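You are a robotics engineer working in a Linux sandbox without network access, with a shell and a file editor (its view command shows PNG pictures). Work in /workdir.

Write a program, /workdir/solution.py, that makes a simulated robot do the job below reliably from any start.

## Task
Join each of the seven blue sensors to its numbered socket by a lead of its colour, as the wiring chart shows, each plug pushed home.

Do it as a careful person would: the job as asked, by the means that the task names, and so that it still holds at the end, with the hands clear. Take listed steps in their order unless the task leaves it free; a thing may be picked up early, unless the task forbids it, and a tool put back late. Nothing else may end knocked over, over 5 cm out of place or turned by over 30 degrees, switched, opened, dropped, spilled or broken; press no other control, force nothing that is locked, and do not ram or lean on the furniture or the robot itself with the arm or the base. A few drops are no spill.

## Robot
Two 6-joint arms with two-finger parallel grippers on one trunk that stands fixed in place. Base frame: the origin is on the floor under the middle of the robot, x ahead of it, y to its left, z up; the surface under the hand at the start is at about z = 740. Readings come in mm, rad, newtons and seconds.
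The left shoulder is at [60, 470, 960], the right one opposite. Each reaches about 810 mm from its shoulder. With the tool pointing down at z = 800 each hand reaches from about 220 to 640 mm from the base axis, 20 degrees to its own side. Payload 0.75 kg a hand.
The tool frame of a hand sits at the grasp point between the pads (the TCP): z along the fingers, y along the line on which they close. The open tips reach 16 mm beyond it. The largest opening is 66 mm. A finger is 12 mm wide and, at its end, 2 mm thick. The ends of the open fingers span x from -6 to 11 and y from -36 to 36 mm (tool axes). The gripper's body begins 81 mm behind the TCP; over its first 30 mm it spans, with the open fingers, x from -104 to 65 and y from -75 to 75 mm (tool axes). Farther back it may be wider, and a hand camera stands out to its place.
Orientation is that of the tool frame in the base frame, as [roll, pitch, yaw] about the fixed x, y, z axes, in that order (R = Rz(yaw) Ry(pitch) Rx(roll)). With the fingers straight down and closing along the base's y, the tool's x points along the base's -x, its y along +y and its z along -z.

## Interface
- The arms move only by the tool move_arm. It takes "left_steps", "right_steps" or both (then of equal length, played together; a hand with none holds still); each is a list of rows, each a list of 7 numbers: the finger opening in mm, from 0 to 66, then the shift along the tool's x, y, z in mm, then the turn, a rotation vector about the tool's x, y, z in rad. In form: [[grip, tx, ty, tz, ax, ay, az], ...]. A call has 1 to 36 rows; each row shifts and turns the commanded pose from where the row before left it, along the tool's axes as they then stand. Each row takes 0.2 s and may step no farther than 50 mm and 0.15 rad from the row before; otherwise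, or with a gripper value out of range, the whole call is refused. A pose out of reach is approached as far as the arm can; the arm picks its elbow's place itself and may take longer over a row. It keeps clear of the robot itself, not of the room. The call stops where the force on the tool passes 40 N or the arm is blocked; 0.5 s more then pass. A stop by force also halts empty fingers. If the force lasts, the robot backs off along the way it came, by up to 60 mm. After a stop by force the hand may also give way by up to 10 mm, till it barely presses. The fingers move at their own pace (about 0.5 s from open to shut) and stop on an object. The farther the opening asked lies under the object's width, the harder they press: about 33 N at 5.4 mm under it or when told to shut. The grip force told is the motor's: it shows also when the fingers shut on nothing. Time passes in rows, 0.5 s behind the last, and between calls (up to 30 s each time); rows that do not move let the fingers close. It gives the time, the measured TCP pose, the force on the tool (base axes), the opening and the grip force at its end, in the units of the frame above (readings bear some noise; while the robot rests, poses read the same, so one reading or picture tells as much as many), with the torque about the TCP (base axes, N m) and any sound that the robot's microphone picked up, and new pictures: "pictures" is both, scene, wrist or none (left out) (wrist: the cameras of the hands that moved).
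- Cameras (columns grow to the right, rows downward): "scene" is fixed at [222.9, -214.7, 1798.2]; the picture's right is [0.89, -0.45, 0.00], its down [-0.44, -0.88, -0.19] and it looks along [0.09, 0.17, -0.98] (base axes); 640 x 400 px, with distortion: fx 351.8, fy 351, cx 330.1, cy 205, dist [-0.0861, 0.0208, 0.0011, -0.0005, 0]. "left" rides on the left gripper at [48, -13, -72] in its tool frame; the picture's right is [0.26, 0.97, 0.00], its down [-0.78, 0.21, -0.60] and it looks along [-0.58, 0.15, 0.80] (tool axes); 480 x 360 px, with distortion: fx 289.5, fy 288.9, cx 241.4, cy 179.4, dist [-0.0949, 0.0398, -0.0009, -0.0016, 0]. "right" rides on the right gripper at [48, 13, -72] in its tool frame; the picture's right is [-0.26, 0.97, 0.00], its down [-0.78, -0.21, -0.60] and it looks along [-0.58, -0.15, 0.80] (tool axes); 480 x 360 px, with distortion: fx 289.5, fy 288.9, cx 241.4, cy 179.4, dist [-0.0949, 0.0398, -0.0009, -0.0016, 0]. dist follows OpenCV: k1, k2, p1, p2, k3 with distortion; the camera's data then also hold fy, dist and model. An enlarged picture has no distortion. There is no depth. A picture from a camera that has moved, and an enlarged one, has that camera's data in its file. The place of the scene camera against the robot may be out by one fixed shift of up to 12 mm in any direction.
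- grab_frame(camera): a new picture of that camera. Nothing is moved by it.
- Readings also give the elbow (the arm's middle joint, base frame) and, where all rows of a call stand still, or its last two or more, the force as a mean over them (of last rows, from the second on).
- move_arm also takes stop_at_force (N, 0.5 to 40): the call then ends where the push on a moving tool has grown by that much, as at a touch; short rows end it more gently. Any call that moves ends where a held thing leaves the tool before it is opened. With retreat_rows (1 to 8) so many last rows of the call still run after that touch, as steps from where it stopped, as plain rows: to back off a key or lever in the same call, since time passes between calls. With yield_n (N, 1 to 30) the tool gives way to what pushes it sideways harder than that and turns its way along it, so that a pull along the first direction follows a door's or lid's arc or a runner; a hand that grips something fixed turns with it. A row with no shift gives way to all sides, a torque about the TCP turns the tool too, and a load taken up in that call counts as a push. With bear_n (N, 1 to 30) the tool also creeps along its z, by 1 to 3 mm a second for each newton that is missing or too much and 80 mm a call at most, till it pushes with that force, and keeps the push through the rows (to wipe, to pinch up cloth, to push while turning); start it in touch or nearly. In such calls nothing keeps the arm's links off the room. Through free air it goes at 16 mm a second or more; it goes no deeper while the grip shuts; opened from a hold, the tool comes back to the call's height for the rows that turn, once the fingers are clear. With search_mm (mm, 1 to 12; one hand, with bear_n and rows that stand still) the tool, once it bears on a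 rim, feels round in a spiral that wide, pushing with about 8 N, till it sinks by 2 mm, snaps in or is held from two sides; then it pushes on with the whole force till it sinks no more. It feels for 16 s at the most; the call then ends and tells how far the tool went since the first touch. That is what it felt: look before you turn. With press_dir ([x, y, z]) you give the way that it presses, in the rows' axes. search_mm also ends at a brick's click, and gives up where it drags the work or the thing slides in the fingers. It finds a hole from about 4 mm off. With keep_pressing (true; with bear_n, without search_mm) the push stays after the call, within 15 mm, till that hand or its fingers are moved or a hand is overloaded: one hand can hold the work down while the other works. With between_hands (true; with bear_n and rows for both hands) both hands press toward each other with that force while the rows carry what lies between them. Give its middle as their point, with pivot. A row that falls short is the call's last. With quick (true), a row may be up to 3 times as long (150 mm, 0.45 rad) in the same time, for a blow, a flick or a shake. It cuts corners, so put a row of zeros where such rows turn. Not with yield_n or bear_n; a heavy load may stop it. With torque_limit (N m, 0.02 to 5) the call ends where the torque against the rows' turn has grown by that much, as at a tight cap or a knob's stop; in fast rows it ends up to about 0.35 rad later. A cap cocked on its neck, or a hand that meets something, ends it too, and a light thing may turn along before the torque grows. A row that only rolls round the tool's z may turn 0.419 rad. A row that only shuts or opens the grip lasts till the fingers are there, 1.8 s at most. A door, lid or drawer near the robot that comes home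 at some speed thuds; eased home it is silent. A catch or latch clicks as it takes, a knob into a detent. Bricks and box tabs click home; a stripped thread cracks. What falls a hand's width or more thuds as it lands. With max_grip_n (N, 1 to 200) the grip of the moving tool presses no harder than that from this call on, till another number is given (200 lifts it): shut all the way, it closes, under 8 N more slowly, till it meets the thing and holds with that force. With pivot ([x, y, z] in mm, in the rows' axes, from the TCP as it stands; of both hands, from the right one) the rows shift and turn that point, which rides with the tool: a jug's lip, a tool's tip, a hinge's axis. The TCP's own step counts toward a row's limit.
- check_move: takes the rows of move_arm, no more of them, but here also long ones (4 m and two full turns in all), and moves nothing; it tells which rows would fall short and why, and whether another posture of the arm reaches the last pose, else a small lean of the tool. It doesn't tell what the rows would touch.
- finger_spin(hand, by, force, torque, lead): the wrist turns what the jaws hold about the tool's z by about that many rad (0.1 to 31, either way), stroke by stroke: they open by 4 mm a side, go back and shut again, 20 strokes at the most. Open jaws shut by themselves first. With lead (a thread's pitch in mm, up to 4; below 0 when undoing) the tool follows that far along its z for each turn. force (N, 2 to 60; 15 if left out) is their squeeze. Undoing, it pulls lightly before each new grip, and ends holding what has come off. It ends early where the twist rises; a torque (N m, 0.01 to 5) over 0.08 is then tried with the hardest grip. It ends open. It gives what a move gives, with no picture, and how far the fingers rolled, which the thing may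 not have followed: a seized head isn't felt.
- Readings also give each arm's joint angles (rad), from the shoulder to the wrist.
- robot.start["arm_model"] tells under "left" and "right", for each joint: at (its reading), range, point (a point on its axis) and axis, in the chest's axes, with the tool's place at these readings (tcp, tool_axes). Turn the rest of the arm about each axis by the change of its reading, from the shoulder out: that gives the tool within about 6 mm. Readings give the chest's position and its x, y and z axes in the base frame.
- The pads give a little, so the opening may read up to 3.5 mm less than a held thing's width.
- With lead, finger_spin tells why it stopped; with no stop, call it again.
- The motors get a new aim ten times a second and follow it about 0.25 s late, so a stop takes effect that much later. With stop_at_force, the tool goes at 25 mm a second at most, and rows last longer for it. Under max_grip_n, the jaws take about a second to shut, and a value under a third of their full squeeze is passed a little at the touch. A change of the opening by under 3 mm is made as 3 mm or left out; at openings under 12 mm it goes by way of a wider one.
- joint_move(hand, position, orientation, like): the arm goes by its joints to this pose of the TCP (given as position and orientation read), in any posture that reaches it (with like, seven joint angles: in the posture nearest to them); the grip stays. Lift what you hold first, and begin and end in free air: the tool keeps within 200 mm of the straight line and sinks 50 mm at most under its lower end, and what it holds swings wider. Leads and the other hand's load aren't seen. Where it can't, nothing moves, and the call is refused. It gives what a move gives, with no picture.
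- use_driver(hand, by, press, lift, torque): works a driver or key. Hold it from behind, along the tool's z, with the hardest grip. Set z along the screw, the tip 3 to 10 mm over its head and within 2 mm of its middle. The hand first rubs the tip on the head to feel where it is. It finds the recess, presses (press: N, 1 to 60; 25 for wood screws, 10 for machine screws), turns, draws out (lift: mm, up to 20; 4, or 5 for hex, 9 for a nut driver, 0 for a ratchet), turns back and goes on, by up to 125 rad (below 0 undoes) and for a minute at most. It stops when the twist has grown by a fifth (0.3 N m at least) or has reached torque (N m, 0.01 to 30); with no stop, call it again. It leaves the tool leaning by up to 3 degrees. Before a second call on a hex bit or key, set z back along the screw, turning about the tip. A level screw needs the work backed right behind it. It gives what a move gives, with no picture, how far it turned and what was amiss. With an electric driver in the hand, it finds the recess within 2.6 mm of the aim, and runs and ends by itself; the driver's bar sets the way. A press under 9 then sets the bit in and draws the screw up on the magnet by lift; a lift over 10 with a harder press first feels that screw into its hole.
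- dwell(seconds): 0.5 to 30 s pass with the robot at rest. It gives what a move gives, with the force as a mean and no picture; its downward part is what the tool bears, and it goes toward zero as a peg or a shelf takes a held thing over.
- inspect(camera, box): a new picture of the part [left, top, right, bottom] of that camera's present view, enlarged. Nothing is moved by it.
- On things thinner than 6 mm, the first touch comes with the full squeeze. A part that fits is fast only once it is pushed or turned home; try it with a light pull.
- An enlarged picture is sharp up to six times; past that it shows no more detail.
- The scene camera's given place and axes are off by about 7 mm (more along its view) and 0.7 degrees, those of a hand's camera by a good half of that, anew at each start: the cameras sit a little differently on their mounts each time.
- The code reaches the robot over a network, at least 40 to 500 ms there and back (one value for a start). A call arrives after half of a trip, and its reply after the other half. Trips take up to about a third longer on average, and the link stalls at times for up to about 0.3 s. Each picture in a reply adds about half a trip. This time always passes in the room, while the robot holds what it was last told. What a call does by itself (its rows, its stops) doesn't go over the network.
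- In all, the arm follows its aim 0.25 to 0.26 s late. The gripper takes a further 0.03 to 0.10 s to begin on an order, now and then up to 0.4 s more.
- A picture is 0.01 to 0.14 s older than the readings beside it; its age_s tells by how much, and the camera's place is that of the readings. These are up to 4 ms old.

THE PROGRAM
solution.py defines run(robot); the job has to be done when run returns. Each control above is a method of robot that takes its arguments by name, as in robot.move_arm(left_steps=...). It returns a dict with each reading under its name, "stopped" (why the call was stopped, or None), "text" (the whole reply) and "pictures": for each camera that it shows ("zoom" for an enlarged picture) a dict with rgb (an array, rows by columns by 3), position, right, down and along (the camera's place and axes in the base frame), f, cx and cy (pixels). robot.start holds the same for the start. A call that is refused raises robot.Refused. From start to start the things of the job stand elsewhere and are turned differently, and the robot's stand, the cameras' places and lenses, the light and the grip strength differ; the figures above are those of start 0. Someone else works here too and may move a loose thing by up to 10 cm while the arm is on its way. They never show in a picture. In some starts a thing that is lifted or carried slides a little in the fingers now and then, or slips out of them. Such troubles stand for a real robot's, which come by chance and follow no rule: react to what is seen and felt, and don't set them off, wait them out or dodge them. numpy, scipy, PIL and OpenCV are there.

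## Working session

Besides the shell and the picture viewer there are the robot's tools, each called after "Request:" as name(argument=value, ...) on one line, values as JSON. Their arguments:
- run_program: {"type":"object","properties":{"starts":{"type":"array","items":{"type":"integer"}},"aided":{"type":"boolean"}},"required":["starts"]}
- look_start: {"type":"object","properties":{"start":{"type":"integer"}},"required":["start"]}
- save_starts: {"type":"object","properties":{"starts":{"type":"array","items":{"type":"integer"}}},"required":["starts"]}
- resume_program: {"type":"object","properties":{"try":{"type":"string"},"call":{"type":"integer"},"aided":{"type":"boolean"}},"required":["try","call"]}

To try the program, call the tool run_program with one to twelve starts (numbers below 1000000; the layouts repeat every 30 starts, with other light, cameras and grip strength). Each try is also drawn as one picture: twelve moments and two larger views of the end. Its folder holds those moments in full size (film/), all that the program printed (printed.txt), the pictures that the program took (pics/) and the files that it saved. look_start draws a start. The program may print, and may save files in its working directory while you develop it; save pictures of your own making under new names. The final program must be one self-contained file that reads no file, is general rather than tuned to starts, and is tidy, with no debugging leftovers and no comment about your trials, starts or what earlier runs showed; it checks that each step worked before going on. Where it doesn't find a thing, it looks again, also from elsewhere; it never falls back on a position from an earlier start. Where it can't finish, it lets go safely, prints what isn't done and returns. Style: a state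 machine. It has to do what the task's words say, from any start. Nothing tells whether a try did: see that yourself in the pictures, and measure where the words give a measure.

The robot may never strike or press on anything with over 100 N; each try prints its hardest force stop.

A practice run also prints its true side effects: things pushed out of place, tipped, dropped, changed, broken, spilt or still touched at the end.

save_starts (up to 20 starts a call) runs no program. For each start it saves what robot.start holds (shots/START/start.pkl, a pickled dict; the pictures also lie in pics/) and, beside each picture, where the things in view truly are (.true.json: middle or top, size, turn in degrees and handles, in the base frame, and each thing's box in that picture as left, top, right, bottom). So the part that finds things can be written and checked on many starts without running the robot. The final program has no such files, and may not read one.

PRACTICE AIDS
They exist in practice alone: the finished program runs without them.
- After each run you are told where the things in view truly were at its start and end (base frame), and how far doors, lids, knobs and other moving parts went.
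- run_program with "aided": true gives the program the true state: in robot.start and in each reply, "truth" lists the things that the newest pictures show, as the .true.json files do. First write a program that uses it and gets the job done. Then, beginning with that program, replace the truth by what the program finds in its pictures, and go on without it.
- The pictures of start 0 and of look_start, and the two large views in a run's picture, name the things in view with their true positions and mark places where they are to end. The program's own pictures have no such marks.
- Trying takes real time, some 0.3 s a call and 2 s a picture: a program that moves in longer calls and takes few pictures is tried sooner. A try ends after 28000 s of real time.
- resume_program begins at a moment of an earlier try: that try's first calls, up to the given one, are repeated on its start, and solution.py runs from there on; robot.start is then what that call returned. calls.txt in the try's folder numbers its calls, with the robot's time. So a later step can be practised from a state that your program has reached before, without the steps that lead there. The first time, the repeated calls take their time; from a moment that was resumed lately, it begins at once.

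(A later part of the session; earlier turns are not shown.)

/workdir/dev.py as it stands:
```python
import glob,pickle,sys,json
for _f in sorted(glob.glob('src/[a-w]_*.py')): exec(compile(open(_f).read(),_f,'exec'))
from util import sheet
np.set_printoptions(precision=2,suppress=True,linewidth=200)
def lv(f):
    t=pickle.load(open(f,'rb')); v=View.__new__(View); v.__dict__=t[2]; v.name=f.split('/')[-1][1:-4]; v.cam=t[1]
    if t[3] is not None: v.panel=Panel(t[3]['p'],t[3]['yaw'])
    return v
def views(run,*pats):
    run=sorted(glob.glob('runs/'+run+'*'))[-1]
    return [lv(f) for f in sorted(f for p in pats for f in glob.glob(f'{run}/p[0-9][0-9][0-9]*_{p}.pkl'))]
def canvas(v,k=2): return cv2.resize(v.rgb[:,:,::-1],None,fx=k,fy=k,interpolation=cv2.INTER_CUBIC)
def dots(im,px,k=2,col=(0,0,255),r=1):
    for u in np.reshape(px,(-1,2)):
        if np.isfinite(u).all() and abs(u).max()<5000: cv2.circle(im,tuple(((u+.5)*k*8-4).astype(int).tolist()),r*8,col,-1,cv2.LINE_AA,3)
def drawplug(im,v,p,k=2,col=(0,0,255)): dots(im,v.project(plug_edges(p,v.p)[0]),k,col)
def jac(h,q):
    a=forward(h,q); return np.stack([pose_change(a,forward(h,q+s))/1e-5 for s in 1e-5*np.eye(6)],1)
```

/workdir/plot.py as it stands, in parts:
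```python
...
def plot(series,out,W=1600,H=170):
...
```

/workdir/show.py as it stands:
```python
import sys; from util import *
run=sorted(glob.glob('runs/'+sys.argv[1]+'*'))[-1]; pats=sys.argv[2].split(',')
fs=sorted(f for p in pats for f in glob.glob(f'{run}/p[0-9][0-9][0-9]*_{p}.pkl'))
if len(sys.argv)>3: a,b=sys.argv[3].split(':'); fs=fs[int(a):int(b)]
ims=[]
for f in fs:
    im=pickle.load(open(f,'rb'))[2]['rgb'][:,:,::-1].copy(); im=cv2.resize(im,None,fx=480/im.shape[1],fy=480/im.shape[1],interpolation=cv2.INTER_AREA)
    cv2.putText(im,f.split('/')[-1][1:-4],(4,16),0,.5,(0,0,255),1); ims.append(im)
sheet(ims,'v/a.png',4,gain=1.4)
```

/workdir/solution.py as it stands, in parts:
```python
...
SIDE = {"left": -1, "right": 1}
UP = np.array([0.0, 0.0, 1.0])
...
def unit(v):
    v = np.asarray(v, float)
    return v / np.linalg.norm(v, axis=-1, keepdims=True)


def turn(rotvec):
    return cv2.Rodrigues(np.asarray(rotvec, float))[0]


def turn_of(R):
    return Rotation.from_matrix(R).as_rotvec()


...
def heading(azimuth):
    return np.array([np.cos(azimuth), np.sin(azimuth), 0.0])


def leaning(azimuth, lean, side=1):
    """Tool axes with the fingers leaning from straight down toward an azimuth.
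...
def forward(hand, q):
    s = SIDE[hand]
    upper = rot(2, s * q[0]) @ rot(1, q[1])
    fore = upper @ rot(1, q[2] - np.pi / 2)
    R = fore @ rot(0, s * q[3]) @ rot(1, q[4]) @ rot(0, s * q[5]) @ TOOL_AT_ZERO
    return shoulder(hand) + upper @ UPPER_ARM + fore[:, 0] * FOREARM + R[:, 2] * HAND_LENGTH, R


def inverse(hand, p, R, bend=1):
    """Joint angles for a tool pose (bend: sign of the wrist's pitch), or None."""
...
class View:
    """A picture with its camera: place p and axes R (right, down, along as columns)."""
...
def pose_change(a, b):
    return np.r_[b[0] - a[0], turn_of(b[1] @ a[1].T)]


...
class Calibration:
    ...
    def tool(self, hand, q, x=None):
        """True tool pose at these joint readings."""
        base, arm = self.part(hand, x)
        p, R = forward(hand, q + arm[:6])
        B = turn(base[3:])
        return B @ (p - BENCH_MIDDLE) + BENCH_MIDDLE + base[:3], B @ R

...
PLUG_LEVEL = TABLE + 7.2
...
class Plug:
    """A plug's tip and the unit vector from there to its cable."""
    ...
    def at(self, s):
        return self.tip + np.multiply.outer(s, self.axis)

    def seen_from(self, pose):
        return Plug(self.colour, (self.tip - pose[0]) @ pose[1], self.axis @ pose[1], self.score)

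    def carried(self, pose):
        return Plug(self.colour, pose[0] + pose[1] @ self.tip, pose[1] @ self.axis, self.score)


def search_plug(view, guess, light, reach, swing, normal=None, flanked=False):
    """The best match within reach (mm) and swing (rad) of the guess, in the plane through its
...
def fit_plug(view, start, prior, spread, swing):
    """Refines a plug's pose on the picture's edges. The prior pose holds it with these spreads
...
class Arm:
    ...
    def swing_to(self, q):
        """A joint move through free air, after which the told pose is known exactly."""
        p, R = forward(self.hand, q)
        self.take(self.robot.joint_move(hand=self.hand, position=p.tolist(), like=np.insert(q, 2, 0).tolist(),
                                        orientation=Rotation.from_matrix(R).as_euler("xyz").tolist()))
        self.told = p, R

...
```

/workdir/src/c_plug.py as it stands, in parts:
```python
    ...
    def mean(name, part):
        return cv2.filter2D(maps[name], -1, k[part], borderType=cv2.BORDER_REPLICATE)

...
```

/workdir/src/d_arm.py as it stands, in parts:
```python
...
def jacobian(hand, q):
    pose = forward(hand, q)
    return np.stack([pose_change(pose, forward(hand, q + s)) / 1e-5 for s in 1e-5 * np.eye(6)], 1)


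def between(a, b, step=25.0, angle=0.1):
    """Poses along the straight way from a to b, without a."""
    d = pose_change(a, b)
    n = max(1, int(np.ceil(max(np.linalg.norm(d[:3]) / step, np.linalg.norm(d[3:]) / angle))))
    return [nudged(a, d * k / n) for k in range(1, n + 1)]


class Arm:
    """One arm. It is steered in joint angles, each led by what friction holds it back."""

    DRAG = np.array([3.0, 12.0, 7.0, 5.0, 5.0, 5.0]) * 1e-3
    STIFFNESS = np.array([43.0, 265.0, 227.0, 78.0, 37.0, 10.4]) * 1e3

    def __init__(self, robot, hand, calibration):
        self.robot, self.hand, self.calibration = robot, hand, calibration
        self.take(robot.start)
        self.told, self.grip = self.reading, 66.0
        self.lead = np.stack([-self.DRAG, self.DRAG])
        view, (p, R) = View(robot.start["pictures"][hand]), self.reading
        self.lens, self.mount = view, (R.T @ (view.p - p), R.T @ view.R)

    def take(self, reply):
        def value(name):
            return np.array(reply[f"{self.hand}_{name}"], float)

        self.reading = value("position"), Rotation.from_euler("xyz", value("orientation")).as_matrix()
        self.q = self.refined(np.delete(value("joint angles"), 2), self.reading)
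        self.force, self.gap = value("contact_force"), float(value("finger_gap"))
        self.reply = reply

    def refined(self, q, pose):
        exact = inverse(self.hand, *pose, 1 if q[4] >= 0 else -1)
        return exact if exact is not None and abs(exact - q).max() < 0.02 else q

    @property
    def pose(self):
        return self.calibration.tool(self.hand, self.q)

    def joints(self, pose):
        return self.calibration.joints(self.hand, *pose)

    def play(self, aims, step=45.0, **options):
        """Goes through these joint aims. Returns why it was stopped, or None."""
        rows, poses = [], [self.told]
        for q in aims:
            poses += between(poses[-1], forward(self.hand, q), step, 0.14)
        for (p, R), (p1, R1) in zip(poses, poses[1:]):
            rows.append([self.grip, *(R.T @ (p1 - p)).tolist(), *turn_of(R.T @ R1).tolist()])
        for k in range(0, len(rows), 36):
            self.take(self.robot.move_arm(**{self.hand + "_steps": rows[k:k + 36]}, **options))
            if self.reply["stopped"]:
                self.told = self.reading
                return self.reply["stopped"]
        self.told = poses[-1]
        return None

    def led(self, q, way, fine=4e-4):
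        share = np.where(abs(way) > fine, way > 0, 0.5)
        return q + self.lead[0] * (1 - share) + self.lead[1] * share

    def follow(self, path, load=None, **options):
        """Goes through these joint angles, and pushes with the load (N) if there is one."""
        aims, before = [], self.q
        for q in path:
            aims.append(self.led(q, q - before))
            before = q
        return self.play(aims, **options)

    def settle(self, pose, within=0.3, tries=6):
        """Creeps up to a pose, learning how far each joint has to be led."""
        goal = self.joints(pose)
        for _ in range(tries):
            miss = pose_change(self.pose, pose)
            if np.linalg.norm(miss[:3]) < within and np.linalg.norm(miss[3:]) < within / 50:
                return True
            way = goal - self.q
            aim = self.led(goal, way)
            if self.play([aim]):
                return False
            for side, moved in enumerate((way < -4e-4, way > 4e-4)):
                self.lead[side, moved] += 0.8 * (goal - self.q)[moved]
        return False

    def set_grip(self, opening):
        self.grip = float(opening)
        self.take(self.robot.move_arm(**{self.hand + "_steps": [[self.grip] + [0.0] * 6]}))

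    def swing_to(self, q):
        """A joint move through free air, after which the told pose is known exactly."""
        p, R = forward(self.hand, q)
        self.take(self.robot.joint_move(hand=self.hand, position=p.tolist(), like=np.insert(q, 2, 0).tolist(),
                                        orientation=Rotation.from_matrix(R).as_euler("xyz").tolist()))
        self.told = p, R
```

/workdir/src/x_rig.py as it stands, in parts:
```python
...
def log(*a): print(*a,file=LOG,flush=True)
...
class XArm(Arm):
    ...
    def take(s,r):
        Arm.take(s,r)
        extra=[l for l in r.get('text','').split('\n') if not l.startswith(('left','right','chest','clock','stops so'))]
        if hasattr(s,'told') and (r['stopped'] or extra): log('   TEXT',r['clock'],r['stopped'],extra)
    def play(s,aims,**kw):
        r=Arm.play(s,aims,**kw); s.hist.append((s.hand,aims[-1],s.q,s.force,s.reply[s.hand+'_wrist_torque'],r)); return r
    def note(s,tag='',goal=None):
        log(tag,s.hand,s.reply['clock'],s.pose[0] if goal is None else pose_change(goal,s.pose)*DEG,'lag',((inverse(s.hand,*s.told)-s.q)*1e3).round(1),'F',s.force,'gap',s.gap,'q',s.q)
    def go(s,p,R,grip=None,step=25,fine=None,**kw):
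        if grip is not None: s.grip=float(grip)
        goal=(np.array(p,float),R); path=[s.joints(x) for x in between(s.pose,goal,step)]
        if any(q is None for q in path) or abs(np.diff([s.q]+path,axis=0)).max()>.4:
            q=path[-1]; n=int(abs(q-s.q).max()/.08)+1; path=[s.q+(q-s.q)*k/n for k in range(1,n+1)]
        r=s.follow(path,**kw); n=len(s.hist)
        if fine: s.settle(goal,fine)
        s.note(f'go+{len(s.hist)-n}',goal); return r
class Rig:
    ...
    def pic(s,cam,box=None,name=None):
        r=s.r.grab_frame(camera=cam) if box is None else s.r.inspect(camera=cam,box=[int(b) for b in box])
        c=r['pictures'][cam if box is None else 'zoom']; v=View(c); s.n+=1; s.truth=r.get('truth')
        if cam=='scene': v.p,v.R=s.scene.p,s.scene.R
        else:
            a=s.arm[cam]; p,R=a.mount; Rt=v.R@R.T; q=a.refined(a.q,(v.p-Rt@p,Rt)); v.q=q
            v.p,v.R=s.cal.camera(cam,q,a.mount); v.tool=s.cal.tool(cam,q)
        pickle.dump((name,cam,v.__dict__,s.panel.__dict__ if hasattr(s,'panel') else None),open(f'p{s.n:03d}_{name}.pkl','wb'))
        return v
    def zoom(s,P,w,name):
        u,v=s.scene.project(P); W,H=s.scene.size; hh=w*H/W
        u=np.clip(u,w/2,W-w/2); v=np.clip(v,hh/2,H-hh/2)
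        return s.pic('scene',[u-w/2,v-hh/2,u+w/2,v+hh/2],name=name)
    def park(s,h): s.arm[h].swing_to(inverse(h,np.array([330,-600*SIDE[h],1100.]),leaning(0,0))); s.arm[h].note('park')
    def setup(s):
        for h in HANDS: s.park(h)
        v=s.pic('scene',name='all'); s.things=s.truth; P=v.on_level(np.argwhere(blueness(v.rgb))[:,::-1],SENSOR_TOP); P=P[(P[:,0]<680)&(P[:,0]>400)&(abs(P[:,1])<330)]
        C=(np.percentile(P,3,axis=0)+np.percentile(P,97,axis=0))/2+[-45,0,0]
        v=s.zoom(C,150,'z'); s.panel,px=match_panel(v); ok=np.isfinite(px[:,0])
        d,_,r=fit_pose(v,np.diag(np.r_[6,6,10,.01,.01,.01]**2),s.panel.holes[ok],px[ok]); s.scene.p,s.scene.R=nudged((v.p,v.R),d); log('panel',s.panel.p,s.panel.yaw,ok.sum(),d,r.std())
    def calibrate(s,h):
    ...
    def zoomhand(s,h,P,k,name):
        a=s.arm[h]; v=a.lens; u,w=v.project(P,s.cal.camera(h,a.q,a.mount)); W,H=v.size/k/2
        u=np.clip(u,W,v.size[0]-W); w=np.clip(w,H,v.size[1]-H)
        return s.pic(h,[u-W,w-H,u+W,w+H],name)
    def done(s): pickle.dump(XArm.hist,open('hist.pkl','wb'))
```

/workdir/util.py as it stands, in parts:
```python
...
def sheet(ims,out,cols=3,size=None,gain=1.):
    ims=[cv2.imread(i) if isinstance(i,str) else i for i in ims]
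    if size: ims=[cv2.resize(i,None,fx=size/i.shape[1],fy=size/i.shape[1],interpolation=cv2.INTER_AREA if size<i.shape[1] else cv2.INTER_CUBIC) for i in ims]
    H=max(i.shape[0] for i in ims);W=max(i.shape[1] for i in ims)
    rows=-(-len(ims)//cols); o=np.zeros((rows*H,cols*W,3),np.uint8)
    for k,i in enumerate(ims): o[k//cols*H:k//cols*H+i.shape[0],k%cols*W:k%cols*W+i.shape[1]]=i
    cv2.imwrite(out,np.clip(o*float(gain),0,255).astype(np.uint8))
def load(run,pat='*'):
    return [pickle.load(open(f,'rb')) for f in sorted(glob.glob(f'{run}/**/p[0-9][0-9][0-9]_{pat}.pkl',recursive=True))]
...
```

View /workdir/v/a.png

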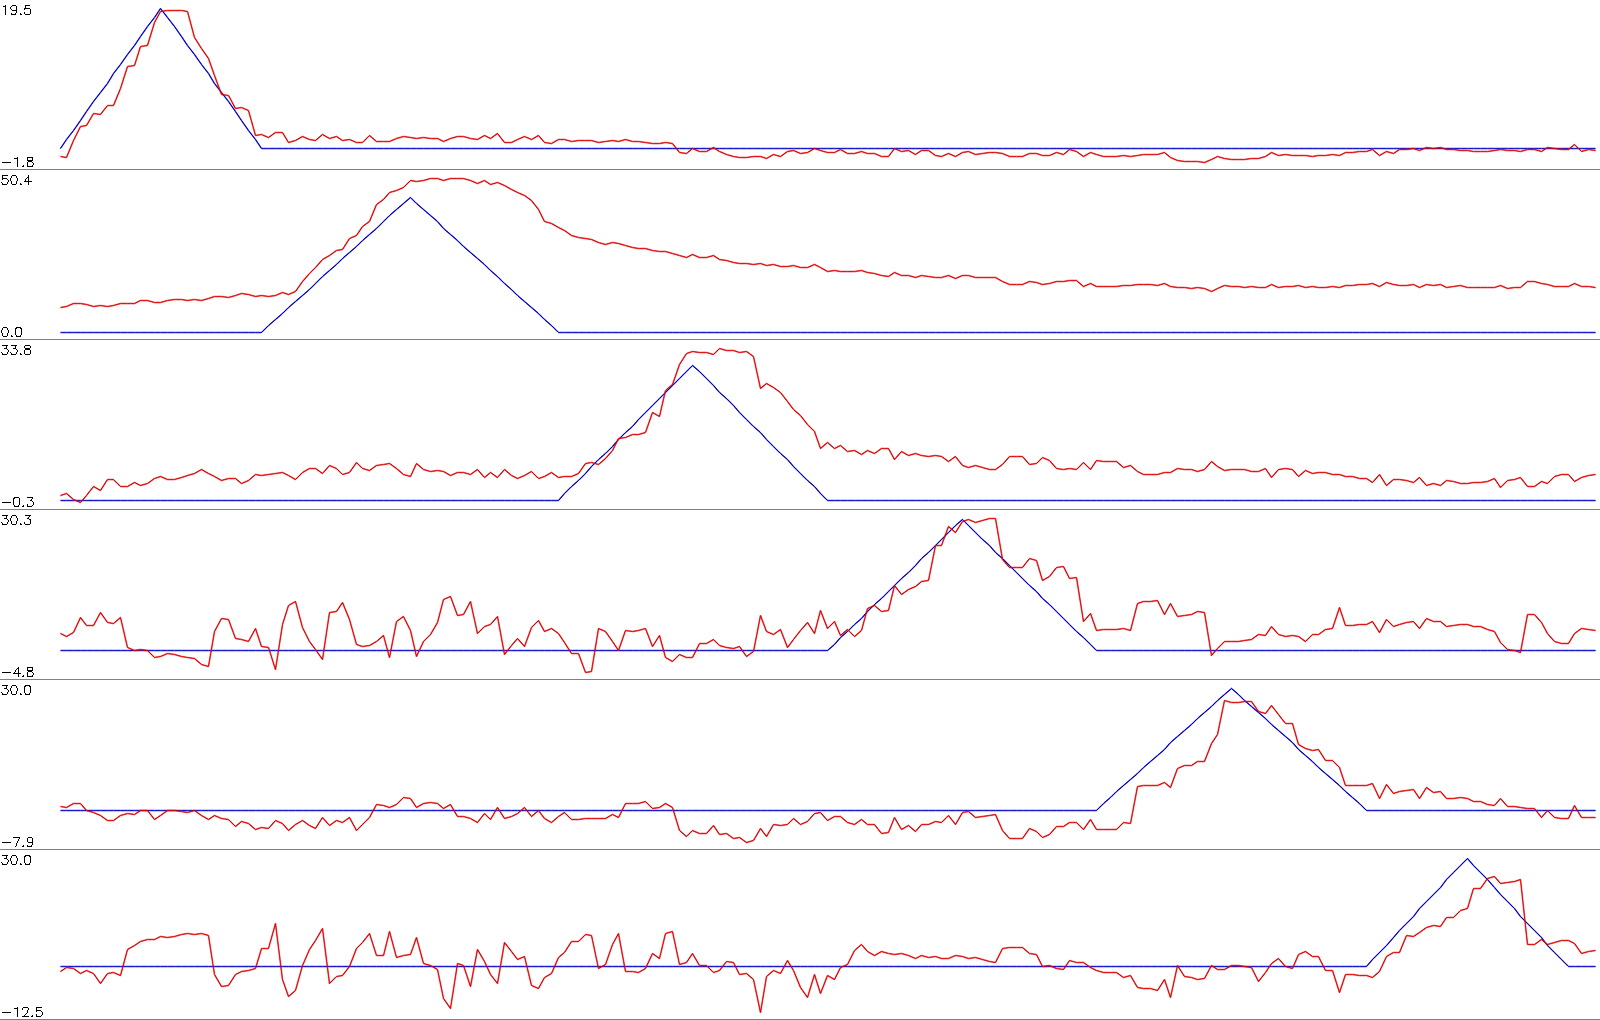

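```bash
cd /workdir; sed -i "s/s.reply\[s.hand+'_wrist_torque'\],r))/s.reply[s.hand+'_wrist_torque'],r,np.delete(s.reply[s.hand+'_joint angles'],2),s.reading))/" src/x_rig.py
cat > e7.py <<'E'
def run(robot):
    g=Rig(robot); h='right'; a=g.arm[h]
    q=inverse(h,np.array([430,-100,900.]),leaning(0,np.radians(55))); a.swing_to(q); a.play([q]*3)
    for j,n,st in ((0,12,1.3),(1,18,2.5),(2,15,1.5),(3,15,1.5),(4,15,1.5),(5,10,2)):
        for s in (1,-1):
            for k in range(n): q=q+np.eye(6)[j]*s*st*1e-3; a.play([q])
            v=View(robot.grab_frame(camera=h)['pictures'][h]); p,R=a.mount; Rt=v.R@R.T
            log(pose_change(a.reading,(v.p-Rt@p,Rt))*[1,1,1,1e3,1e3,1e3],pose_change(forward(h,a.hist[-1][6]),(v.p-Rt@p,Rt))*[1,1,1,1e3,1e3,1e3])
    for k in range(4): a.play([q]*5)
    log(a.reply['text'],repr(a.reply[h+'_joint angles']),repr(a.reply[h+'_elbow']))
    g.done()
E
cat src/[abcd]_*.py src/x_rig.py e7.py > solution.py
```

```text
(no output)
```

Request:
run_program(starts=[0])

```text
start 0: the program ran to its end; ended at 167 s after 188 calls; force stops 0; side effects: none; picture: runs/013_start0/film.png
truly, at the start (base frame, mm): yellow sensor lead middle [324.0, 121.0, 743.0]; yellow plug middle [277.0, 15.0, 747.0], turned -15.0 degrees; yellow plug middle [316.0, 5.0, 747.0], turned 167.0 degrees; yellow sensor lead middle [401.0, -426.0, 743.0]; yellow plug middle [343.0, -329.0, 747.0], turned -152.0 degrees; yellow plug middle [378.0, -310.0, 747.0], turned 28.0 degrees; orange sensor lead middle [298.0, 254.0, 743.0]; orange plug middle [273.0, 141.0, 747.0], turned -4.0 degrees; orange plug middle [313.0, 139.0, 747.0], turned 178.0 degrees; black sensor lead middle [471.0, -478.0, 743.0]; black plug middle [412.0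, -378.0, 747.0], turned -160.0 degrees; black plug middle [449.0, -364.0, 747.0], turned 21.0 degrees; orange sensor lead middle [400.0, 263.0, 743.0]; orange plug middle [450.0, 159.0, 747.0], turned 35.0 degrees; orange plug middle [483.0, 183.0, 747.0], turned -143.0 degrees; black sensor lead middle [570.0, 229.0, 743.0]
truly, at the end (base frame, mm): yellow sensor lead middle [324.0, 121.0, 743.0]; yellow plug middle [277.0, 15.0, 747.0], turned -15.0 degrees; yellow plug middle [316.0, 5.0, 747.0], turned 167.0 degrees; yellow sensor lead middle [401.0, -426.0, 743.0]; yellow plug middle [343.0, -329.0, 747.0], turned -152.0 degrees; yellow plug middle [378.0, -310.0, 747.0], turned 28.0 degrees; orange sensor lead middle [298.0, 254.0, 743.0]; orange plug middle [273.0, 141.0, 747.0], turned -4.0 degrees; orange plug middle [313.0, 139.0, 747.0], turned 178.0 degrees; black sensor lead middle [471.0, -478.0, 743.0]; black plug middle [412.0, -378.0, 747.0], turned -160.0 degrees; black plug middle [449.0, -364.0, 747.0], turned 21.0 degrees; orange sensor lead middle [400.0, 263.0, 743.0]; orange plug middle [450.0, 159.0, 747.0], turned 35.0 degrees; orange plug middle [483.0, 183.0, 747.0], turned -143.0 degrees; black sensor lead middle [570.0, 229.0, 743.0]
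```

```bash
cd /workdir; cat > fit5.py <<'E'
from dev import *; from plot import plot
H=pickle.load(open(sorted(glob.glob('runs/013*/hist.pkl'))[0],'rb')); C=np.array([h[1] for h in H]); Q=np.array([h[6] for h in H])
plot([[(C[:,j]-C[0,j])*1e3,(Q[:,j]-C[0,j])*1e3] for j in range(6)],'v/a.png',H=130)
D=np.array([pose_change(forward('right',h[6]),h[7]) for h in H])*[1,1,1,1e3,1e3,1e3]; print(D.mean(0),D.std(0))
E
python fit5.py; cat runs/013*/log.txt
```

```text
[-0.27 -0.32  0.11  0.41 -0.7  -0.49] [0.25 0.29 0.32 0.9  0.85 1.14]
[ 0.48 -0.03 -0.25 -0.99  1.11 -0.5 ] [ 0.21 -0.06 -0.3  -0.73  0.46 -0.06]
[ 0.81  0.01 -0.5  -1.42  0.08 -1.22] [ 0.76 -0.53 -0.53 -1.72 -0.12 -0.52]
[ 0.68 -0.12  0.    0.07  2.56  0.45] [ 0.77 -0.71  0.25  0.38  0.39 -1.47]
[ 0.65  0.2   0.01 -1.24  1.33 -0.99] [ 0.69 -0.68 -0.38 -2.   -0.01 -1.1 ]
[ 0.67  0.12 -0.04 -0.93  1.28  1.44] [ 0.12 -0.44 -0.45 -0.42  0.76 -1.18]
[ 0.44  0.03 -0.32 -1.15  1.31 -0.96] [-0.06 -0.31 -0.32 -0.75  0.54  0.17]
[ 0.95 -0.17  0.08 -1.    0.06 -0.63] [ 0.46 -0.19  0.24 -0.68 -0.87 -0.08]
[ 0.49 -0.18  0.14 -0.79  1.05  0.04] [ 0.07 -0.42 -0.19 -1.42  0.75  0.39]
[ 0.92 -0.08 -0.16 -1.27  0.85  0.36] [ 0.6  -0.32 -0.17 -1.95  0.29  0.39]
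[ 0.8  -0.09 -0.35 -1.09  1.29 -0.52] [ 0.26 -0.11 -0.53  1.    1.37 -0.17]
[ 0.61 -0.23 -0.27 -0.55  1.9   0.76] [ 0.05 -0.41 -0.62 -0.88  1.45  1.02]
[ 0.75  0.07  0.03 -0.45  0.57 -0.79] [ 0.27 -0.07 -0.28 -0.46  0.22  0.34]
clock: 167.2
left_position: [379.0, 173.4, 967.7]
left_orientation: [3.133, -0.015, 3.14]
left_contact_force: [0.1, -0.3, -1.0]
left_mean force: [0.07, -0.09, 0.05]
left_wrist_torque: [0.01, -0.02, 0.01]
left_finger_gap: 65.9
left_grip_force: 0.0
left_joint angles: [0.747, 0.3, 0.0, 1.477, 0.005, 1.382, 0.744]
left_elbow: [167.0, 370.9, 1228.9]
right_position: [428.2, -102.6, 890.0]
right_orientation: [-3.112, 0.947, -3.119]
right_contact_force: [0.4, -0.8, -1.3]
right_mean force: [-0.03, -0.41, -0.52]
right_wrist_torque: [0.01, -0.01, 0.06]
right_finger_gap: 65.9
right_grip_force: 0.0
right_joint angles: [1.061, 0.482, 0.0, 1.78, -1.293, 0.836, 1.97]
right_elbow: [154.1, -302.0, 1198.1]
right joints allow a turn about the tool's z of: [1.047, -4.887]
chest position: [-0.0, -0.2, 960.0]
chest axes: [[1.0, 0.0, 0.0], [0.0, 1.0, 0.0], [0.0, 0.0, 1.0]] [1.061, 0.482, 0.0, 1.78, -1.293, 0.836, 1.97] [154.1, -302.0, 1198.1]
```

View /workdir/v/a.png

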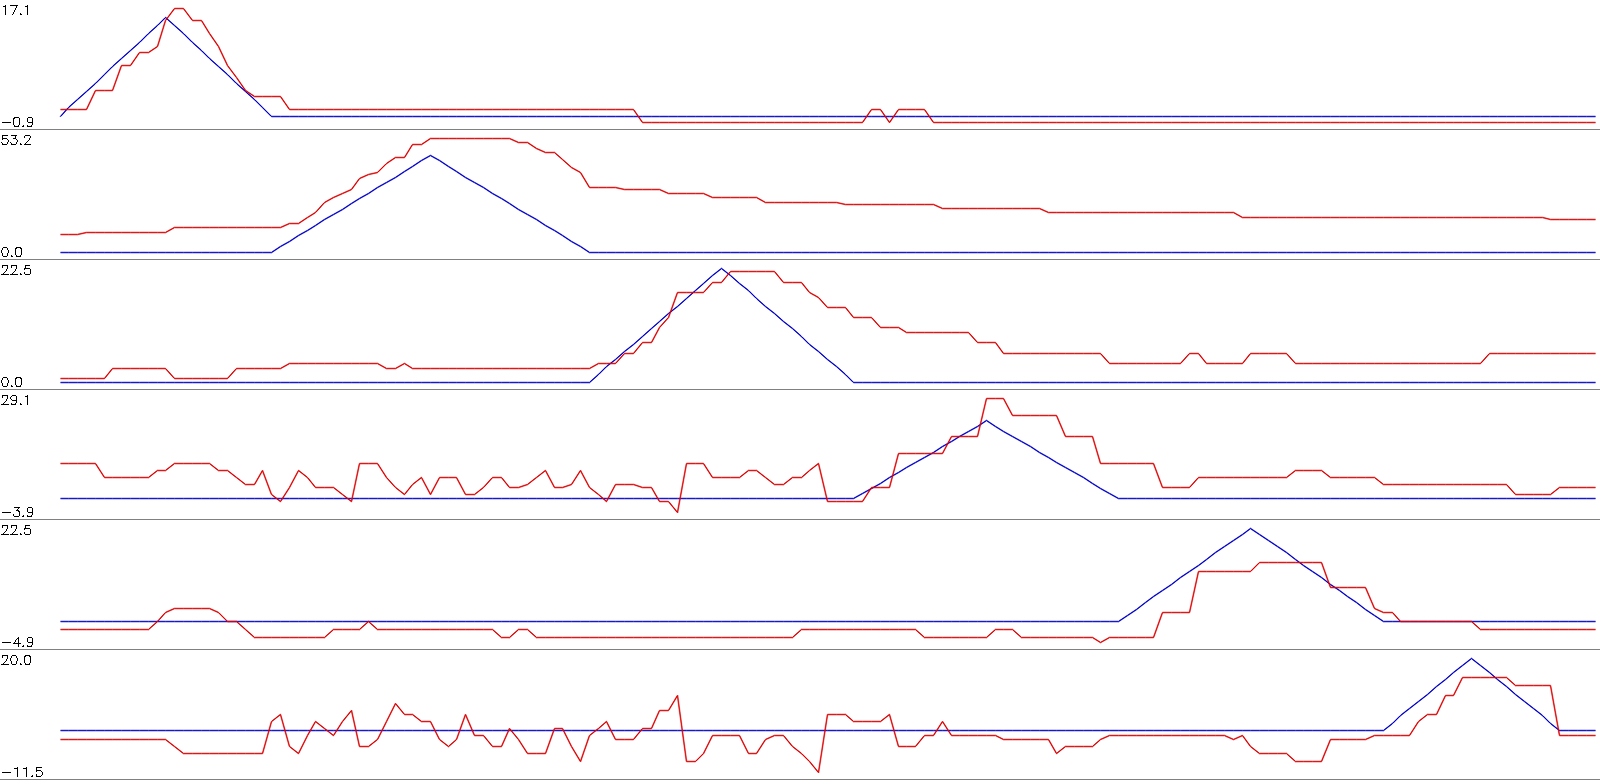

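```bash
cd /workdir; python - <<'E'
s=open('src/d_arm.py').read()
a=s.index('class Arm:')
s=s[:a]+'''class Arm:
    """One arm. It is steered in joint angles, each led by what friction and sag hold it back."""

    DRAG = np.array([1.8, 12.0, 6.5, 2.0, 3.0, 2.0]) * 1e-3
    SAG = np.array([0.0, 15.0, 5.0, 2.0, -1.0, 0.0]) * 1e-3
    FINE = np.array([0.5, 0.7, 0.8, 3.0, 2.0, 4.0]) * 1e-3
    STIFFNESS = np.array([55.0, 350.0, 300.0, 100.0, 48.0, 13.0]) * 1e3

    def __init__(self, robot, hand, calibration):
        self.robot, self.hand, self.calibration = robot, hand, calibration
        self.take(robot.start)
        self.told, self.grip = self.reading, 66.0
        self.lead = np.stack([-self.DRAG, self.DRAG]) - self.SAG
        view, (p, R) = View(robot.start["pictures"][hand]), forward(hand, self.q)
        self.lens, self.mount = view, (R.T @ (view.p - p), R.T @ view.R)

    def take(self, reply):
        """Takes in a reply's readings; joint and pose readings are merged."""
        def value(name):
            return np.array(reply[f"{self.hand}_{name}"], float)

        self.reading = value("position"), Rotation.from_euler("xyz", value("orientation")).as_matrix()
        q = np.delete(value("joint angles"), 2)
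        weights = 5e-4 / np.array([0.15, 0.15, 0.15, 8e-4, 8e-4, 8e-4])
        J = jacobian(self.hand, q) * weights[:, None]
        gap = pose_change(forward(self.hand, q), self.reading) * weights
        self.q = q + np.linalg.solve(J.T @ J + np.eye(6), J.T @ gap)
        self.force, self.gap = value("contact_force"), float(value("finger_gap"))
        self.reply = reply

    @property
    def pose(self):
        return self.calibration.tool(self.hand, self.q)

    def joints(self, pose):
        return self.calibration.joints(self.hand, *pose)

    def play(self, aims, **options):
        """Goes through these joint aims. Returns why it was stopped, or None."""
        rows, poses = [], [self.told]
        for q in aims:
            poses += between(poses[-1], forward(self.hand, q), 45.0, 0.14)
        for (p, R), (p1, R1) in zip(poses, poses[1:]):
            rows.append([self.grip, *(R.T @ (p1 - p)).tolist(), *turn_of(R.T @ R1).tolist()])
        for k in range(0, len(rows), 36):
            self.take(self.robot.move_arm(**{self.hand + "_steps": rows[k:k + 36]}, **options))
            if self.reply["stopped"]:
                self.told = self.reading
                return self.reply["stopped"]
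        self.told = poses[-1]
        return None

    def led(self, q, way):
        share = 0.5 + 0.5 * np.clip(way / self.FINE, -1, 1) ** 3
        return q + self.lead[0] * (1 - share) + self.lead[1] * share

    def follow(self, path, **options):
        """Goes through these joint angles."""
        aims, before = [], self.q
        for q in path:
            aims.append(self.led(q, q - before))
            before = q
        return self.play(aims, **options)

    def creep(self, pose):
        """A short move that also learns how far each joint has to be led."""
        goal = self.joints(pose)
        way = goal - self.q
        stopped = self.play([self.led(goal, way)])
        miss = np.clip(goal - self.q, -0.008, 0.008) * np.array([0.6, 0.7, 0.7, 0.2, 0.3, 0.2])
        self.lead[0] += miss * np.where(way < 0, 1, 0.5)
        self.lead[1] += miss * np.where(way > 0, 1, 0.5)
        return stopped

    def settle(self, pose, within, point=(0, 0, 0), tries=8):
        """Creeps up to a pose, till a point of the tool is within these distances (level, height)."""
        for k in range(tries + 1):
            p, R = self.pose
            miss = p + R @ point - pose[0] - pose[1] @ point
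            if np.hypot(*miss[:2]) < within[0] and abs(miss[2]) < within[1]:
                return True
            if k == tries or self.creep(pose):
                return False

    def press(self, pose, force):
        """Aims at a pose, and beyond it by as much as makes the tool push with this force."""
        goal = self.joints(pose)
        flex = jacobian(self.hand, goal)[:3].T @ force / self.STIFFNESS
        aim = self.led(goal, goal - self.q) + flex
        return self.play([aim, aim])

    def set_grip(self, opening):
        self.grip = float(opening)
        self.take(self.robot.move_arm(**{self.hand + "_steps": [[self.grip] + [0.0] * 6]}))

    def swing_to(self, q):
        """A joint move through free air, after which the told pose is known exactly."""
        p, R = forward(self.hand, q)
        self.take(self.robot.joint_move(hand=self.hand, position=p.tolist(), like=np.insert(q, 2, 0).tolist(),
                                        orientation=Rotation.from_matrix(R).as_euler("xyz").tolist()))
        self.told = p, R
'''
open('src/d_arm.py','w').write(s)
s=open('src/x_rig.py').read()
s=s.replace("if fine: s.settle(goal,fine)","if fine: s.settle(goal,fine,point)").replace("fine=None,**kw","fine=None,point=(0,0,0),**kw")
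s=s.replace("p,R=a.mount; Rt=v.R@R.T; q=a.refined(a.q,(v.p-Rt@p,Rt)); v.q=q","a.take(r) if cam+'_position' in r else log('noread',list(r)); q=v.q=a.q")
s=s.replace("if not l.startswith(('left','right','chest','clock','stops so'))","if not l.startswith(('left','right','chest','clock','stops so','new pic','enlarged'))")
s=s.replace("""    def done(s)""","""    def seeplug(s,h,guess,reach,swing,normal=None,name='plug',k=2):
        v=s.zoomhand(h,guess.at(22),k,name); light=np.median(v.rgb.reshape(-1,3),0) if normal is not None else s.light; s.light=light
        p=search_plug(v,guess,light,reach,swing,normal); sc=p.score
        p=fit_plug(v,p,p,4,.2); log(name,p.tip,p.axis,round(sc,2),round(p.score,2)); return p,v
    def lookat(s,h,P,az,ln,dist,name,grip=None):
        a=s.arm[h]; R=leaning(np.radians(az),np.radians(ln),-1); p,A=a.mount; cam=P-R@unit(A@[0,-.3,1])*dist
        while (q:=a.joints((cam-R@p,R))) is None or q[2]<.5: cam=cam+[0,-SIDE[h]*10,0]
        a.go(cam-R@p,R); return s.pic(h,name=name)
    def done(s)""")
open('src/x_rig.py','w').write(s)
E
cat > e8.py <<'E'
LEAN=np.radians(35)
def pick(g,h,p):
    a=g.arm[h]
    def grasp(p):
        az=np.arctan2(-p.axis[1],-p.axis[0]); R=leaning(az+np.pi,-LEAN); c=p.at(31.); c[2]=PLUG_LEVEL
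        return c-R@[2.5,0,8],R
    T,R=grasp(p); a.go(T+[0,0,110],R,grip=32); a.go(T+[0,0,40],R)
    p,v=g.seeplug(h,p,16,.3,UP,'pre'); T,R=grasp(p)
    a.go(T+[0,0,12],R,fine=(1.,2)); a.go(T,R,fine=(1.,.7)); a.set_grip(0); a.note('shut'); held=p.seen_from(a.pose)
    a.go(T+[0,0,60],R); p,v=g.seeplug(h,held.carried(a.pose),5,.25,None,'held'); held=p.seen_from(v.tool); log('held',held.tip,held.axis); return held
def upright(held,az):
    R=leaning(az,np.pi/2-LEAN); x=np.cross(R@held.axis,UP); return turn(unit(x)*np.arcsin(np.linalg.norm(x)))@R
def insert(g,h,held,k,az,off=(0,0,0)):
    a=g.arm[h]; H=g.panel.holes[k]+off; R=upright(held,az); a.go(H-R@held.tip+[0,0,25],R)
    p,v=g.seeplug(h,held.carried(a.pose),5,.25,None,'hover',1.5); held=p.seen_from(v.tool); log('held',held.tip,held.axis)
    R=upright(held,az); T=H-R@held.tip; g.zoom(T,220,'s')
    for z in (12,6): a.creep((T+[0,0,z],R)); a.note('down',(T+[0,0,z],R))
    a.go(T+[0,0,2.5],R,fine=(.6,1),point=held.tip); p,v=g.seeplug(h,held.carried(a.pose),3,.1,None,'near',1.5); log('tip-hole',p.tip-g.panel.holes[k])
    for z,F in ((-2,0),(-6,0),(-10.5,0),(-10.5,6),(-10.5,12),(-10.5,18)):
        a.press((T+[0,0,z],R),-F*UP); a.note(f'push {z} {F}',(T,R))
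        p,v=g.seeplug(h,held.carried(a.pose),3,.1,None,'push',1.5); log('tip-hole',p.tip-g.panel.holes[k])
    a.press(a.pose,0*UP); a.set_grip(26); g.pic(h,name='rel'); T,R=a.pose
    a.go(T-R[:,2]*50,R); g.pic(h,name='rel'); a.go(T-R[:,2]*50+[0,0,150],R)
def run(robot):
    g=Rig(robot); g.setup(); h='right'; g.calibrate(h); a=g.arm[h]
    T=[t for t in (g.things['things'] if isinstance(g.things,dict) else g.things) if t['name'].endswith('plug') and t['centre'][1]<-100 and t['centre'][0]>320]
    T.sort(key=lambda t:t['centre'][0]); t=T[0]
    c=np.array(t['centre'])+g.cal.x[:3]*[1,1,0]; d=heading(np.radians(t['yaw']+90)); d*=np.sign(d[1]); log(t)
    held=pick(g,h,Plug(t['name'].split()[0],c+d*25.5,-d))
    insert(g,h,held,5,0.)
    g.park(h); g.zoom(g.panel.holes[5],220,'s'); g.lookat(h,g.panel.holes[5],100,40,330,'s'); g.lookat(h,g.panel.holes[5],0,35,300,'s')
    g.done()
E
cat src/[abcd]_*.py src/x_rig.py e8.py > solution.py
```

```text
(no output)
```

Request:
run_program(starts=[15,0], aided=true)

```text
start 15: the program ran to its end; ended at 93 s after 59 calls; force stops 0; side effects: none; picture: runs/014_start15/film.png
truly, at the start (base frame, mm): yellow sensor lead middle [339.0, 270.0, 743.0]; yellow plug middle [345.0, 155.0, 747.0], turned 12.0 degrees; yellow plug middle [384.0, 164.0, 747.0], turned -166.0 degrees; yellow sensor lead middle [367.0, -383.0, 743.0]; yellow plug middle [344.0, -269.0, 747.0], turned -180.0 degrees; yellow plug middle [384.0, -268.0, 747.0], turned 2.0 degrees; orange sensor lead middle [417.0, 251.0, 745.0]; orange plug middle [416.0, 137.0, 749.0], turned 53.0 degrees; orange plug middle [458.0, 149.0, 747.0], turned -153.0 degrees; black sensor lead middle [505.0, -500.0, 743.0]; black plug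 middle [481.0, -386.0, 747.0], turned -179.0 degrees; black plug middle [521.0, -385.0, 747.0], turned 3.0 degrees; orange sensor lead middle [533.0, 251.0, 743.0]; orange plug middle [512.0, 139.0, 747.0], turned -2.0 degrees; orange plug middle [550.0, 135.0, 747.0], turned -177.0 degrees; black sensor lead middle [678.0, 227.0, 743.0]
truly, at the end (base frame, mm): yellow sensor lead middle [339.0, 270.0, 743.0]; yellow plug middle [345.0, 155.0, 747.0], turned 12.0 degrees; yellow plug middle [384.0, 164.0, 747.0], turned -166.0 degrees; yellow sensor lead middle [521.0, -246.0, 809.0]; yellow plug middle [470.0, -188.0, 797.0], turned 4.0 degrees; yellow plug middle [409.0, -263.0, 750.0], turned -81.0 degrees; orange sensor lead middle [417.0, 251.0, 745.0]; orange plug middle [416.0, 137.0, 749.0], turned 53.0 degrees; orange plug middle [458.0, 149.0, 747.0], turned -153.0 degrees; black sensor lead middle [505.0, -500.0, 743.0]; black plug middle [481.0, -386.0, 747.0], turned -179.0 degrees; black plug middle [521.0, -385.0, 747.0], turned 3.0 degrees; orange sensor lead middle [533.0, 251.0, 743.0]; orange plug middle [512.0, 139.0, 747.0], turned -2.0 degrees; orange plug middle [550.0, 135.0, 747.0], turned -177.0 degrees; black sensor lead middle [678.0, 227.0, 743.0]

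start 0: the program ran to its end; ended at 82 s after 55 calls; force stops 0; side effects: none; picture: runs/014_start0/film.png
truly, at the start (base frame, mm): yellow sensor lead middle [324.0, 121.0, 743.0]; yellow plug middle [277.0, 15.0, 747.0], turned -15.0 degrees; yellow plug middle [316.0, 5.0, 747.0], turned 167.0 degrees; yellow sensor lead middle [401.0, -426.0, 743.0]; yellow plug middle [343.0, -329.0, 747.0], turned -152.0 degrees; yellow plug middle [378.0, -310.0, 747.0], turned 28.0 degrees; orange sensor lead middle [298.0, 254.0, 743.0]; orange plug middle [273.0, 141.0, 747.0], turned -4.0 degrees; orange plug middle [313.0, 139.0, 747.0], turned 178.0 degrees; black sensor lead middle [471.0, -478.0, 743.0]; black plug middle [412.0, -378.0, 747.0], turned -160.0 degrees; black plug middle [449.0, -364.0, 747.0], turned 21.0 degrees; orange sensor lead middle [400.0, 263.0, 743.0]; orange plug middle [450.0, 159.0, 747.0], turned 35.0 degrees; orange plug middle [483.0, 183.0, 747.0], turned -143.0 degrees; black sensor lead middle [570.0, 229.0, 743.0]
truly, at the end (base frame, mm): yellow sensor lead middle [324.0, 121.0, 743.0]; yellow plug middle [277.0, 15.0, 747.0], turned -15.0 degrees; yellow plug middle [316.0, 5.0, 747.0], turned 167.0 degrees; yellow sensor lead middle [474.0, -243.0, 827.0]; yellow plug middle [421.0, -188.0, 797.0], turned 4.0 degrees; yellow plug middle [375.0, -271.0, 752.0], turned -48.0 degrees; orange sensor lead middle [298.0, 254.0, 743.0]; orange plug middle [273.0, 141.0, 747.0], turned -4.0 degrees; orange plug middle [313.0, 139.0, 747.0], turned 178.0 degrees; black sensor lead middle [471.0, -478.0, 743.0]; black plug middle [412.0, -378.0, 747.0], turned -160.0 degrees; black plug middle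 [449.0, -364.0, 747.0], turned 21.0 degrees; orange sensor lead middle [400.0, 263.0, 743.0]; orange plug middle [450.0, 159.0, 747.0], turned 35.0 degrees; orange plug middle [483.0, 183.0, 747.0], turned -143.0 degrees; black sensor lead middle [570.0, 229.0, 743.0]
```

```bash
cd /workdir; cat > lg <<'E'
#!/bin/bash
cat runs/$1*/log.txt | sed 's/right //; s/  */ /g; s/\[ /[/g; s/ \]/]/g' | cut -c1-${3:-170} | sed -n "${2:-1,\$}p"
E
chmod +x lg; ./lg 014_start15 '15,$'; python show.py 014_start15 s,near,rel,hover,push
```

```text
cal 10 [-0.98 1.1 0.48 -0.09 -0.12 -0.26] 0.14299939844877677 chi 2.383827910678182
go+0 27.7 [-1.1 -2.6 -3.31 -0.52 0.33 -0.03] lag [0.2 -29.1 -3.8 13.9 -4.6 -12.5] F [8.1 5.8 -3.7] gap 66.0 q [0.67 0.36 1.94 0.07 0.19 -0.18]
noread ['stopped', 'text', 'taken', 'truth', 'pictures']
cal 9 [-0.29 0.06 0.08 -0.18 -0.22 0.12] 0.12712580094501622 chi 1.2763577000285435
[-14.32 -6.49 -1.83 0.13 0.04 -0.67 0. 0. 0. 0. 0. 0. 0. 0. 0. 0. 0. 0. -0.14 0.13 -0.34 2.62 -1.48 1.43 1.87 1.47 -0.2 -0.39
 0.02 0.01]
{'name': 'yellow plug', 'centre': [344.0, -269.0, 747.0], 'size': [15.0, 15.0, 51.0], 'yaw': -180.0, 'tilt': 90, 'foot_top_z': [740.0, 755.0]}
go+0 34.0 [0.55 0.48 1.75 -0.02 -0.51 0.56] lag [-3.4 -22.9 4.3 4.3 2.2 7.] F [6.2 1.6 -3.6] gap 32.0 q [0.25 0.12 2.29 0.84 0.83 1.12]
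go+0 35.4 [0.27 -1.32 -1.22 -0.29 -0.34 0.37] lag [-0.2 -5. 1.2 3.3 2.6 6.7] F [2. 2. 3.5] gap 32.0 q [0.25 0.34 2.32 1.07 0.69 0.8]
noread ['stopped', 'text', '1.93 times; it has an f, cx and cy of its own', 'truth', 'pictures']
pre [331.26 -244.77 746.79] [0.02 -1. -0.01] 0.87 1.0
go+3 40.4 [-0.16 -0.49 0.5 0.01 -0.26 0.22] lag [4.6 -28.5 4.6 0.2 1.7 10.9] F [6.9 0.9 -5.8] gap 32.0 q [0.26 0.44 2.29 1.17 0.66 0.68]
go+0 41.4 [-0.19 -0.01 0.33 0.03 0.2 0.19] lag [5. -4.2 -7.1 11.2 -6.2 -8.3] F [-5.1 -2.1 4.9] gap 32.0 q [0.26 0.48 2.28 1.2 0.65 0.64]
shut 42.5 [333.16 -282.31 752.32] lag [4.3 -5.2 -5.9 4.1 -1.3 2.4] F [-2.9 -1.3 3.8] gap 13.4 q [0.27 0.48 2.28 1.21 0.65 0.63]
go+0 43.9 [0.94 0.23 -1.15 0.02 -0.05 0.36] lag [2.5 -36. -4.1 -2. 2.3 11.] F [-0.8 1.1 -6.6] gap 13.4 q [0.27 0.29 2.29 0.99 0.73 0.91]
noread ['stopped', 'text', '1.93 times; it has an f, cx and cy of its own', 'truth', 'pictures']
held [333.02 -244.32 804.43] [0.01 -1. -0.02] 0.84 0.94
held [27.12 1.06 27.24] [-0.83 -0.01 -0.55]
go+0 50.1 [-1.22 -0.49 -2.45 0.28 0.44 -0.2] lag [4.2 -6.1 -12. -6.6 9. -1.2] F [-4.4 -5.5 3.8] gap 13.4 q [0.88 0.5 2.02 -1.77 0.73 2.33]
noread ['stopped', 'text', '1.43 times; it has an f, cx and cy of its own', 'truth', 'pictures']
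hover [454.78 -188.62 800.49] [0.01 -0.01 1.] 0.95 0.82
held [27.19 1.22 27.16] [-0.84 -0.02 -0.55]
down 52.4 [-1.38 0.16 -2.73 0.09 0.63 0.11] lag [4.4 -5.9 -10.9 -8. 13.7 6.6] F [-3.9 -4.6 4.1] gap 13.4 q [0.88 0.54 2.01 -1.81 0.74 2.37]
down 53.4 [-1.34 2.01 -1.62 0.09 0.27 0.08] lag [-2.4 -9. -7.3 -10.4 9.1 6.7] F [-4.6 -4.6 4.3] gap 13.4 q [0.89 0.55 2.01 -1.83 0.75 2.39]
go+2 56.4 [0.02 -0.1 0.62 0.04 -0.02 -0.01] lag [0.1 -30.4 -3.1 -6.1 3.2 -0.8] F [3.9 5.2 -7.1] gap 13.4 q [0.88 0.56 2.01 -1.84 0.75 2.41]
noread ['stopped', 'text', '1.43 times; it has an f, cx and cy of its own', 'truth', 'pictures']
near [456.4 -188.63 781.12] [-0. 0. 1.] 0.91 0.82
tip-hole [0.02 -0.18 3.12]
push -2 0 58.4 [-0.06 -0.11 -0.49 0.33 -0.08 -0.17] lag [0.1 -5.2 -11. -6.3 7.1 0.6] F [-6.5 -6.6 5.8] gap 13.4 q [0.88 0.57 2.01 -1.85 0.75 2.43]
noread ['stopped', 'text', '1.43 times; it has an f, cx and cy of its own', 'truth', 'pictures']
push [457.27 -188.66 777.58] [-0.02 0. 1.] 0.82 0.81
tip-hole [0.89 -0.2 -0.42]
push -6 0 60.4 [-0.1 0.11 -2.78 -0.01 -0.31 -0.08] lag [-2. -2.5 -10.7 -10. 2.5 9.9] F [-8.3 -7.7 8.7] gap 13.4 q [0.88 0.58 2.01 -1.86 0.76 2.43]
noread ['stopped', 'text', '1.43 times; it has an f, cx and cy of its own', 'truth', 'pictures']
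push [454.22 -188.33 775.22] [0.04 0. 1.] 0.85 0.77
tip-hole [-2.16 0.12 -2.78]
push -10.5 0 62.3 [-0.12 -0.03 -5.02 0.06 -0.41 -0.17] lag [-4.2 3.4 -12.3 -14.3 -5.6 13.8] F [-9.6 -8.1 10.] gap 13.4 q [0.88 0.58 2.01 -1.87 0.76 2.45]
noread ['stopped', 'text', '1.43 times; it has an f, cx and cy of its own', 'truth', 'pictures']
push [456.17 -188.81 773.07] [0. 0.01 1.] 0.81 0.67
tip-hole [-0.21 -0.36 -4.93]
push -10.5 6 64.2 [0.99 0.27 -6.38 0.2 -0.36 0.16] lag [-0.2 8.1 -6.3 3.5 -17.7 5.] F [-6.6 -4.7 14.7] gap 13.4 q [0.88 0.59 2.01 -1.88 0.76 2.45]
noread ['stopped', 'text', '1.43 times; it has an f, cx and cy of its own', 'truth', 'pictures']
push [456.2 -188.69 771.82] [0.03 0.02 1.] 0.83 0.65
tip-hole [-0.18 -0.24 -6.18]
 TEXT 66.1 None ['heard: snap']
push -10.5 12 66.1 [1.62 -0.47 -10.55 0.44 0.33 0.2] lag [9.6 9.7 1.1 16.8 -18.2 -3.5] F [-1.7 -3.5 14.2] gap 13.4 q [0.87 0.59 2.01 -1.89 0.74 2.46]
noread ['stopped', 'text', '1.43 times; it has an f, cx and cy of its own', 'truth', 'pictures']
push [463.05 -191.39 768.07] [-0.1 0.06 0.99] 0.74 0.54
tip-hole [6.67 -2.94 -9.93]
push -10.5 18 68.1 [1.64 -0.79 -10.58 0.53 0.56 0.27] lag [11.8 20.2 11.3 20.4 -26.3 -5.] F [0.6 0.3 20.7] gap 13.4 q [0.87 0.59 2.01 -1.89 0.74 2.46]
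noread ['stopped', 'text', '1.43 times; it has an f, cx and cy of its own', 'truth', 'pictures']
push [457.02 -189.53 767.54] [0.03 0.01 1.] 0.76 0.58
tip-hole [0.64 -1.08 -10.46]
noread ['stopped', 'text', 'taken', 'truth', 'pictures']
go+0 72.8 [-0.12 -1.8 0.35 0.02 0.16 0.04] lag [5.5 -25.8 -0.5 2.6 11.6 -1.6] F [4.4 4.9 -6.6] gap 26.4 q [0.96 0.46 2.13 -1.79 0.78 2.43]
noread ['stopped', 'text', 'taken', 'truth', 'pictures']
go+0 75.2 [-0.71 -1.58 -0.33 0.07 0.13 0.35] lag [5.3 -23.7 -18.7 1.5 17. 0.4] F [0.7 0.1 -4.5] gap 26.4 q [0.96 0.1 2.03 -1.3 0.81 1.75]
park 77.8 [319.12 -601.54 1087.32] lag [-5.5 -18.8 -17.1 8.7 6.1 -5.9] F [0.3 -0.6 -5.3] gap 26.4 q [-0.44 -0.17 1.67 -0.01 1.68 -0.44]
go+0 82.0 [-3.46 0.29 1.02 -0.48 0.51 0.52] lag [-2.2 -5.5 -9. 8.3 -13.2 -0.8] F [-10.1 -1.8 -1.4] gap 26.4 q [0.14 0.43 1.32 0.64 1.51 1.4]
noread ['stopped', 'text', 'taken', 'truth', 'pictures']
go+0 92.4 [-1.42 -0.47 0.12 -0.09 0.15 -0.46] lag [-1.7 -30.2 6.1 -6. -9.7 -8.9] F [5.2 7.4 0.2] gap 26.4 q [0.9 0.04 1.92 -0.67 0.91 -1.95]
noread ['stopped', 'text', 'taken', 'truth', 'pictures']
```

```bash
cd /workdir; python - <<'E'
from dev import *
ims=[]
for r in ('014_start15','014_start0'):
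    V=views(r,'s','near','rel')
    ims+=[cv2.resize(v.rgb[:,:,::-1],(640,int(640*v.size[1]/v.size[0]))) for v in [V[0],V[1],V[3],V[4],V[5],V[6]]]
sheet(ims,'v/a.png',3,gain=1.4)
E
```

```text
(no output)
```

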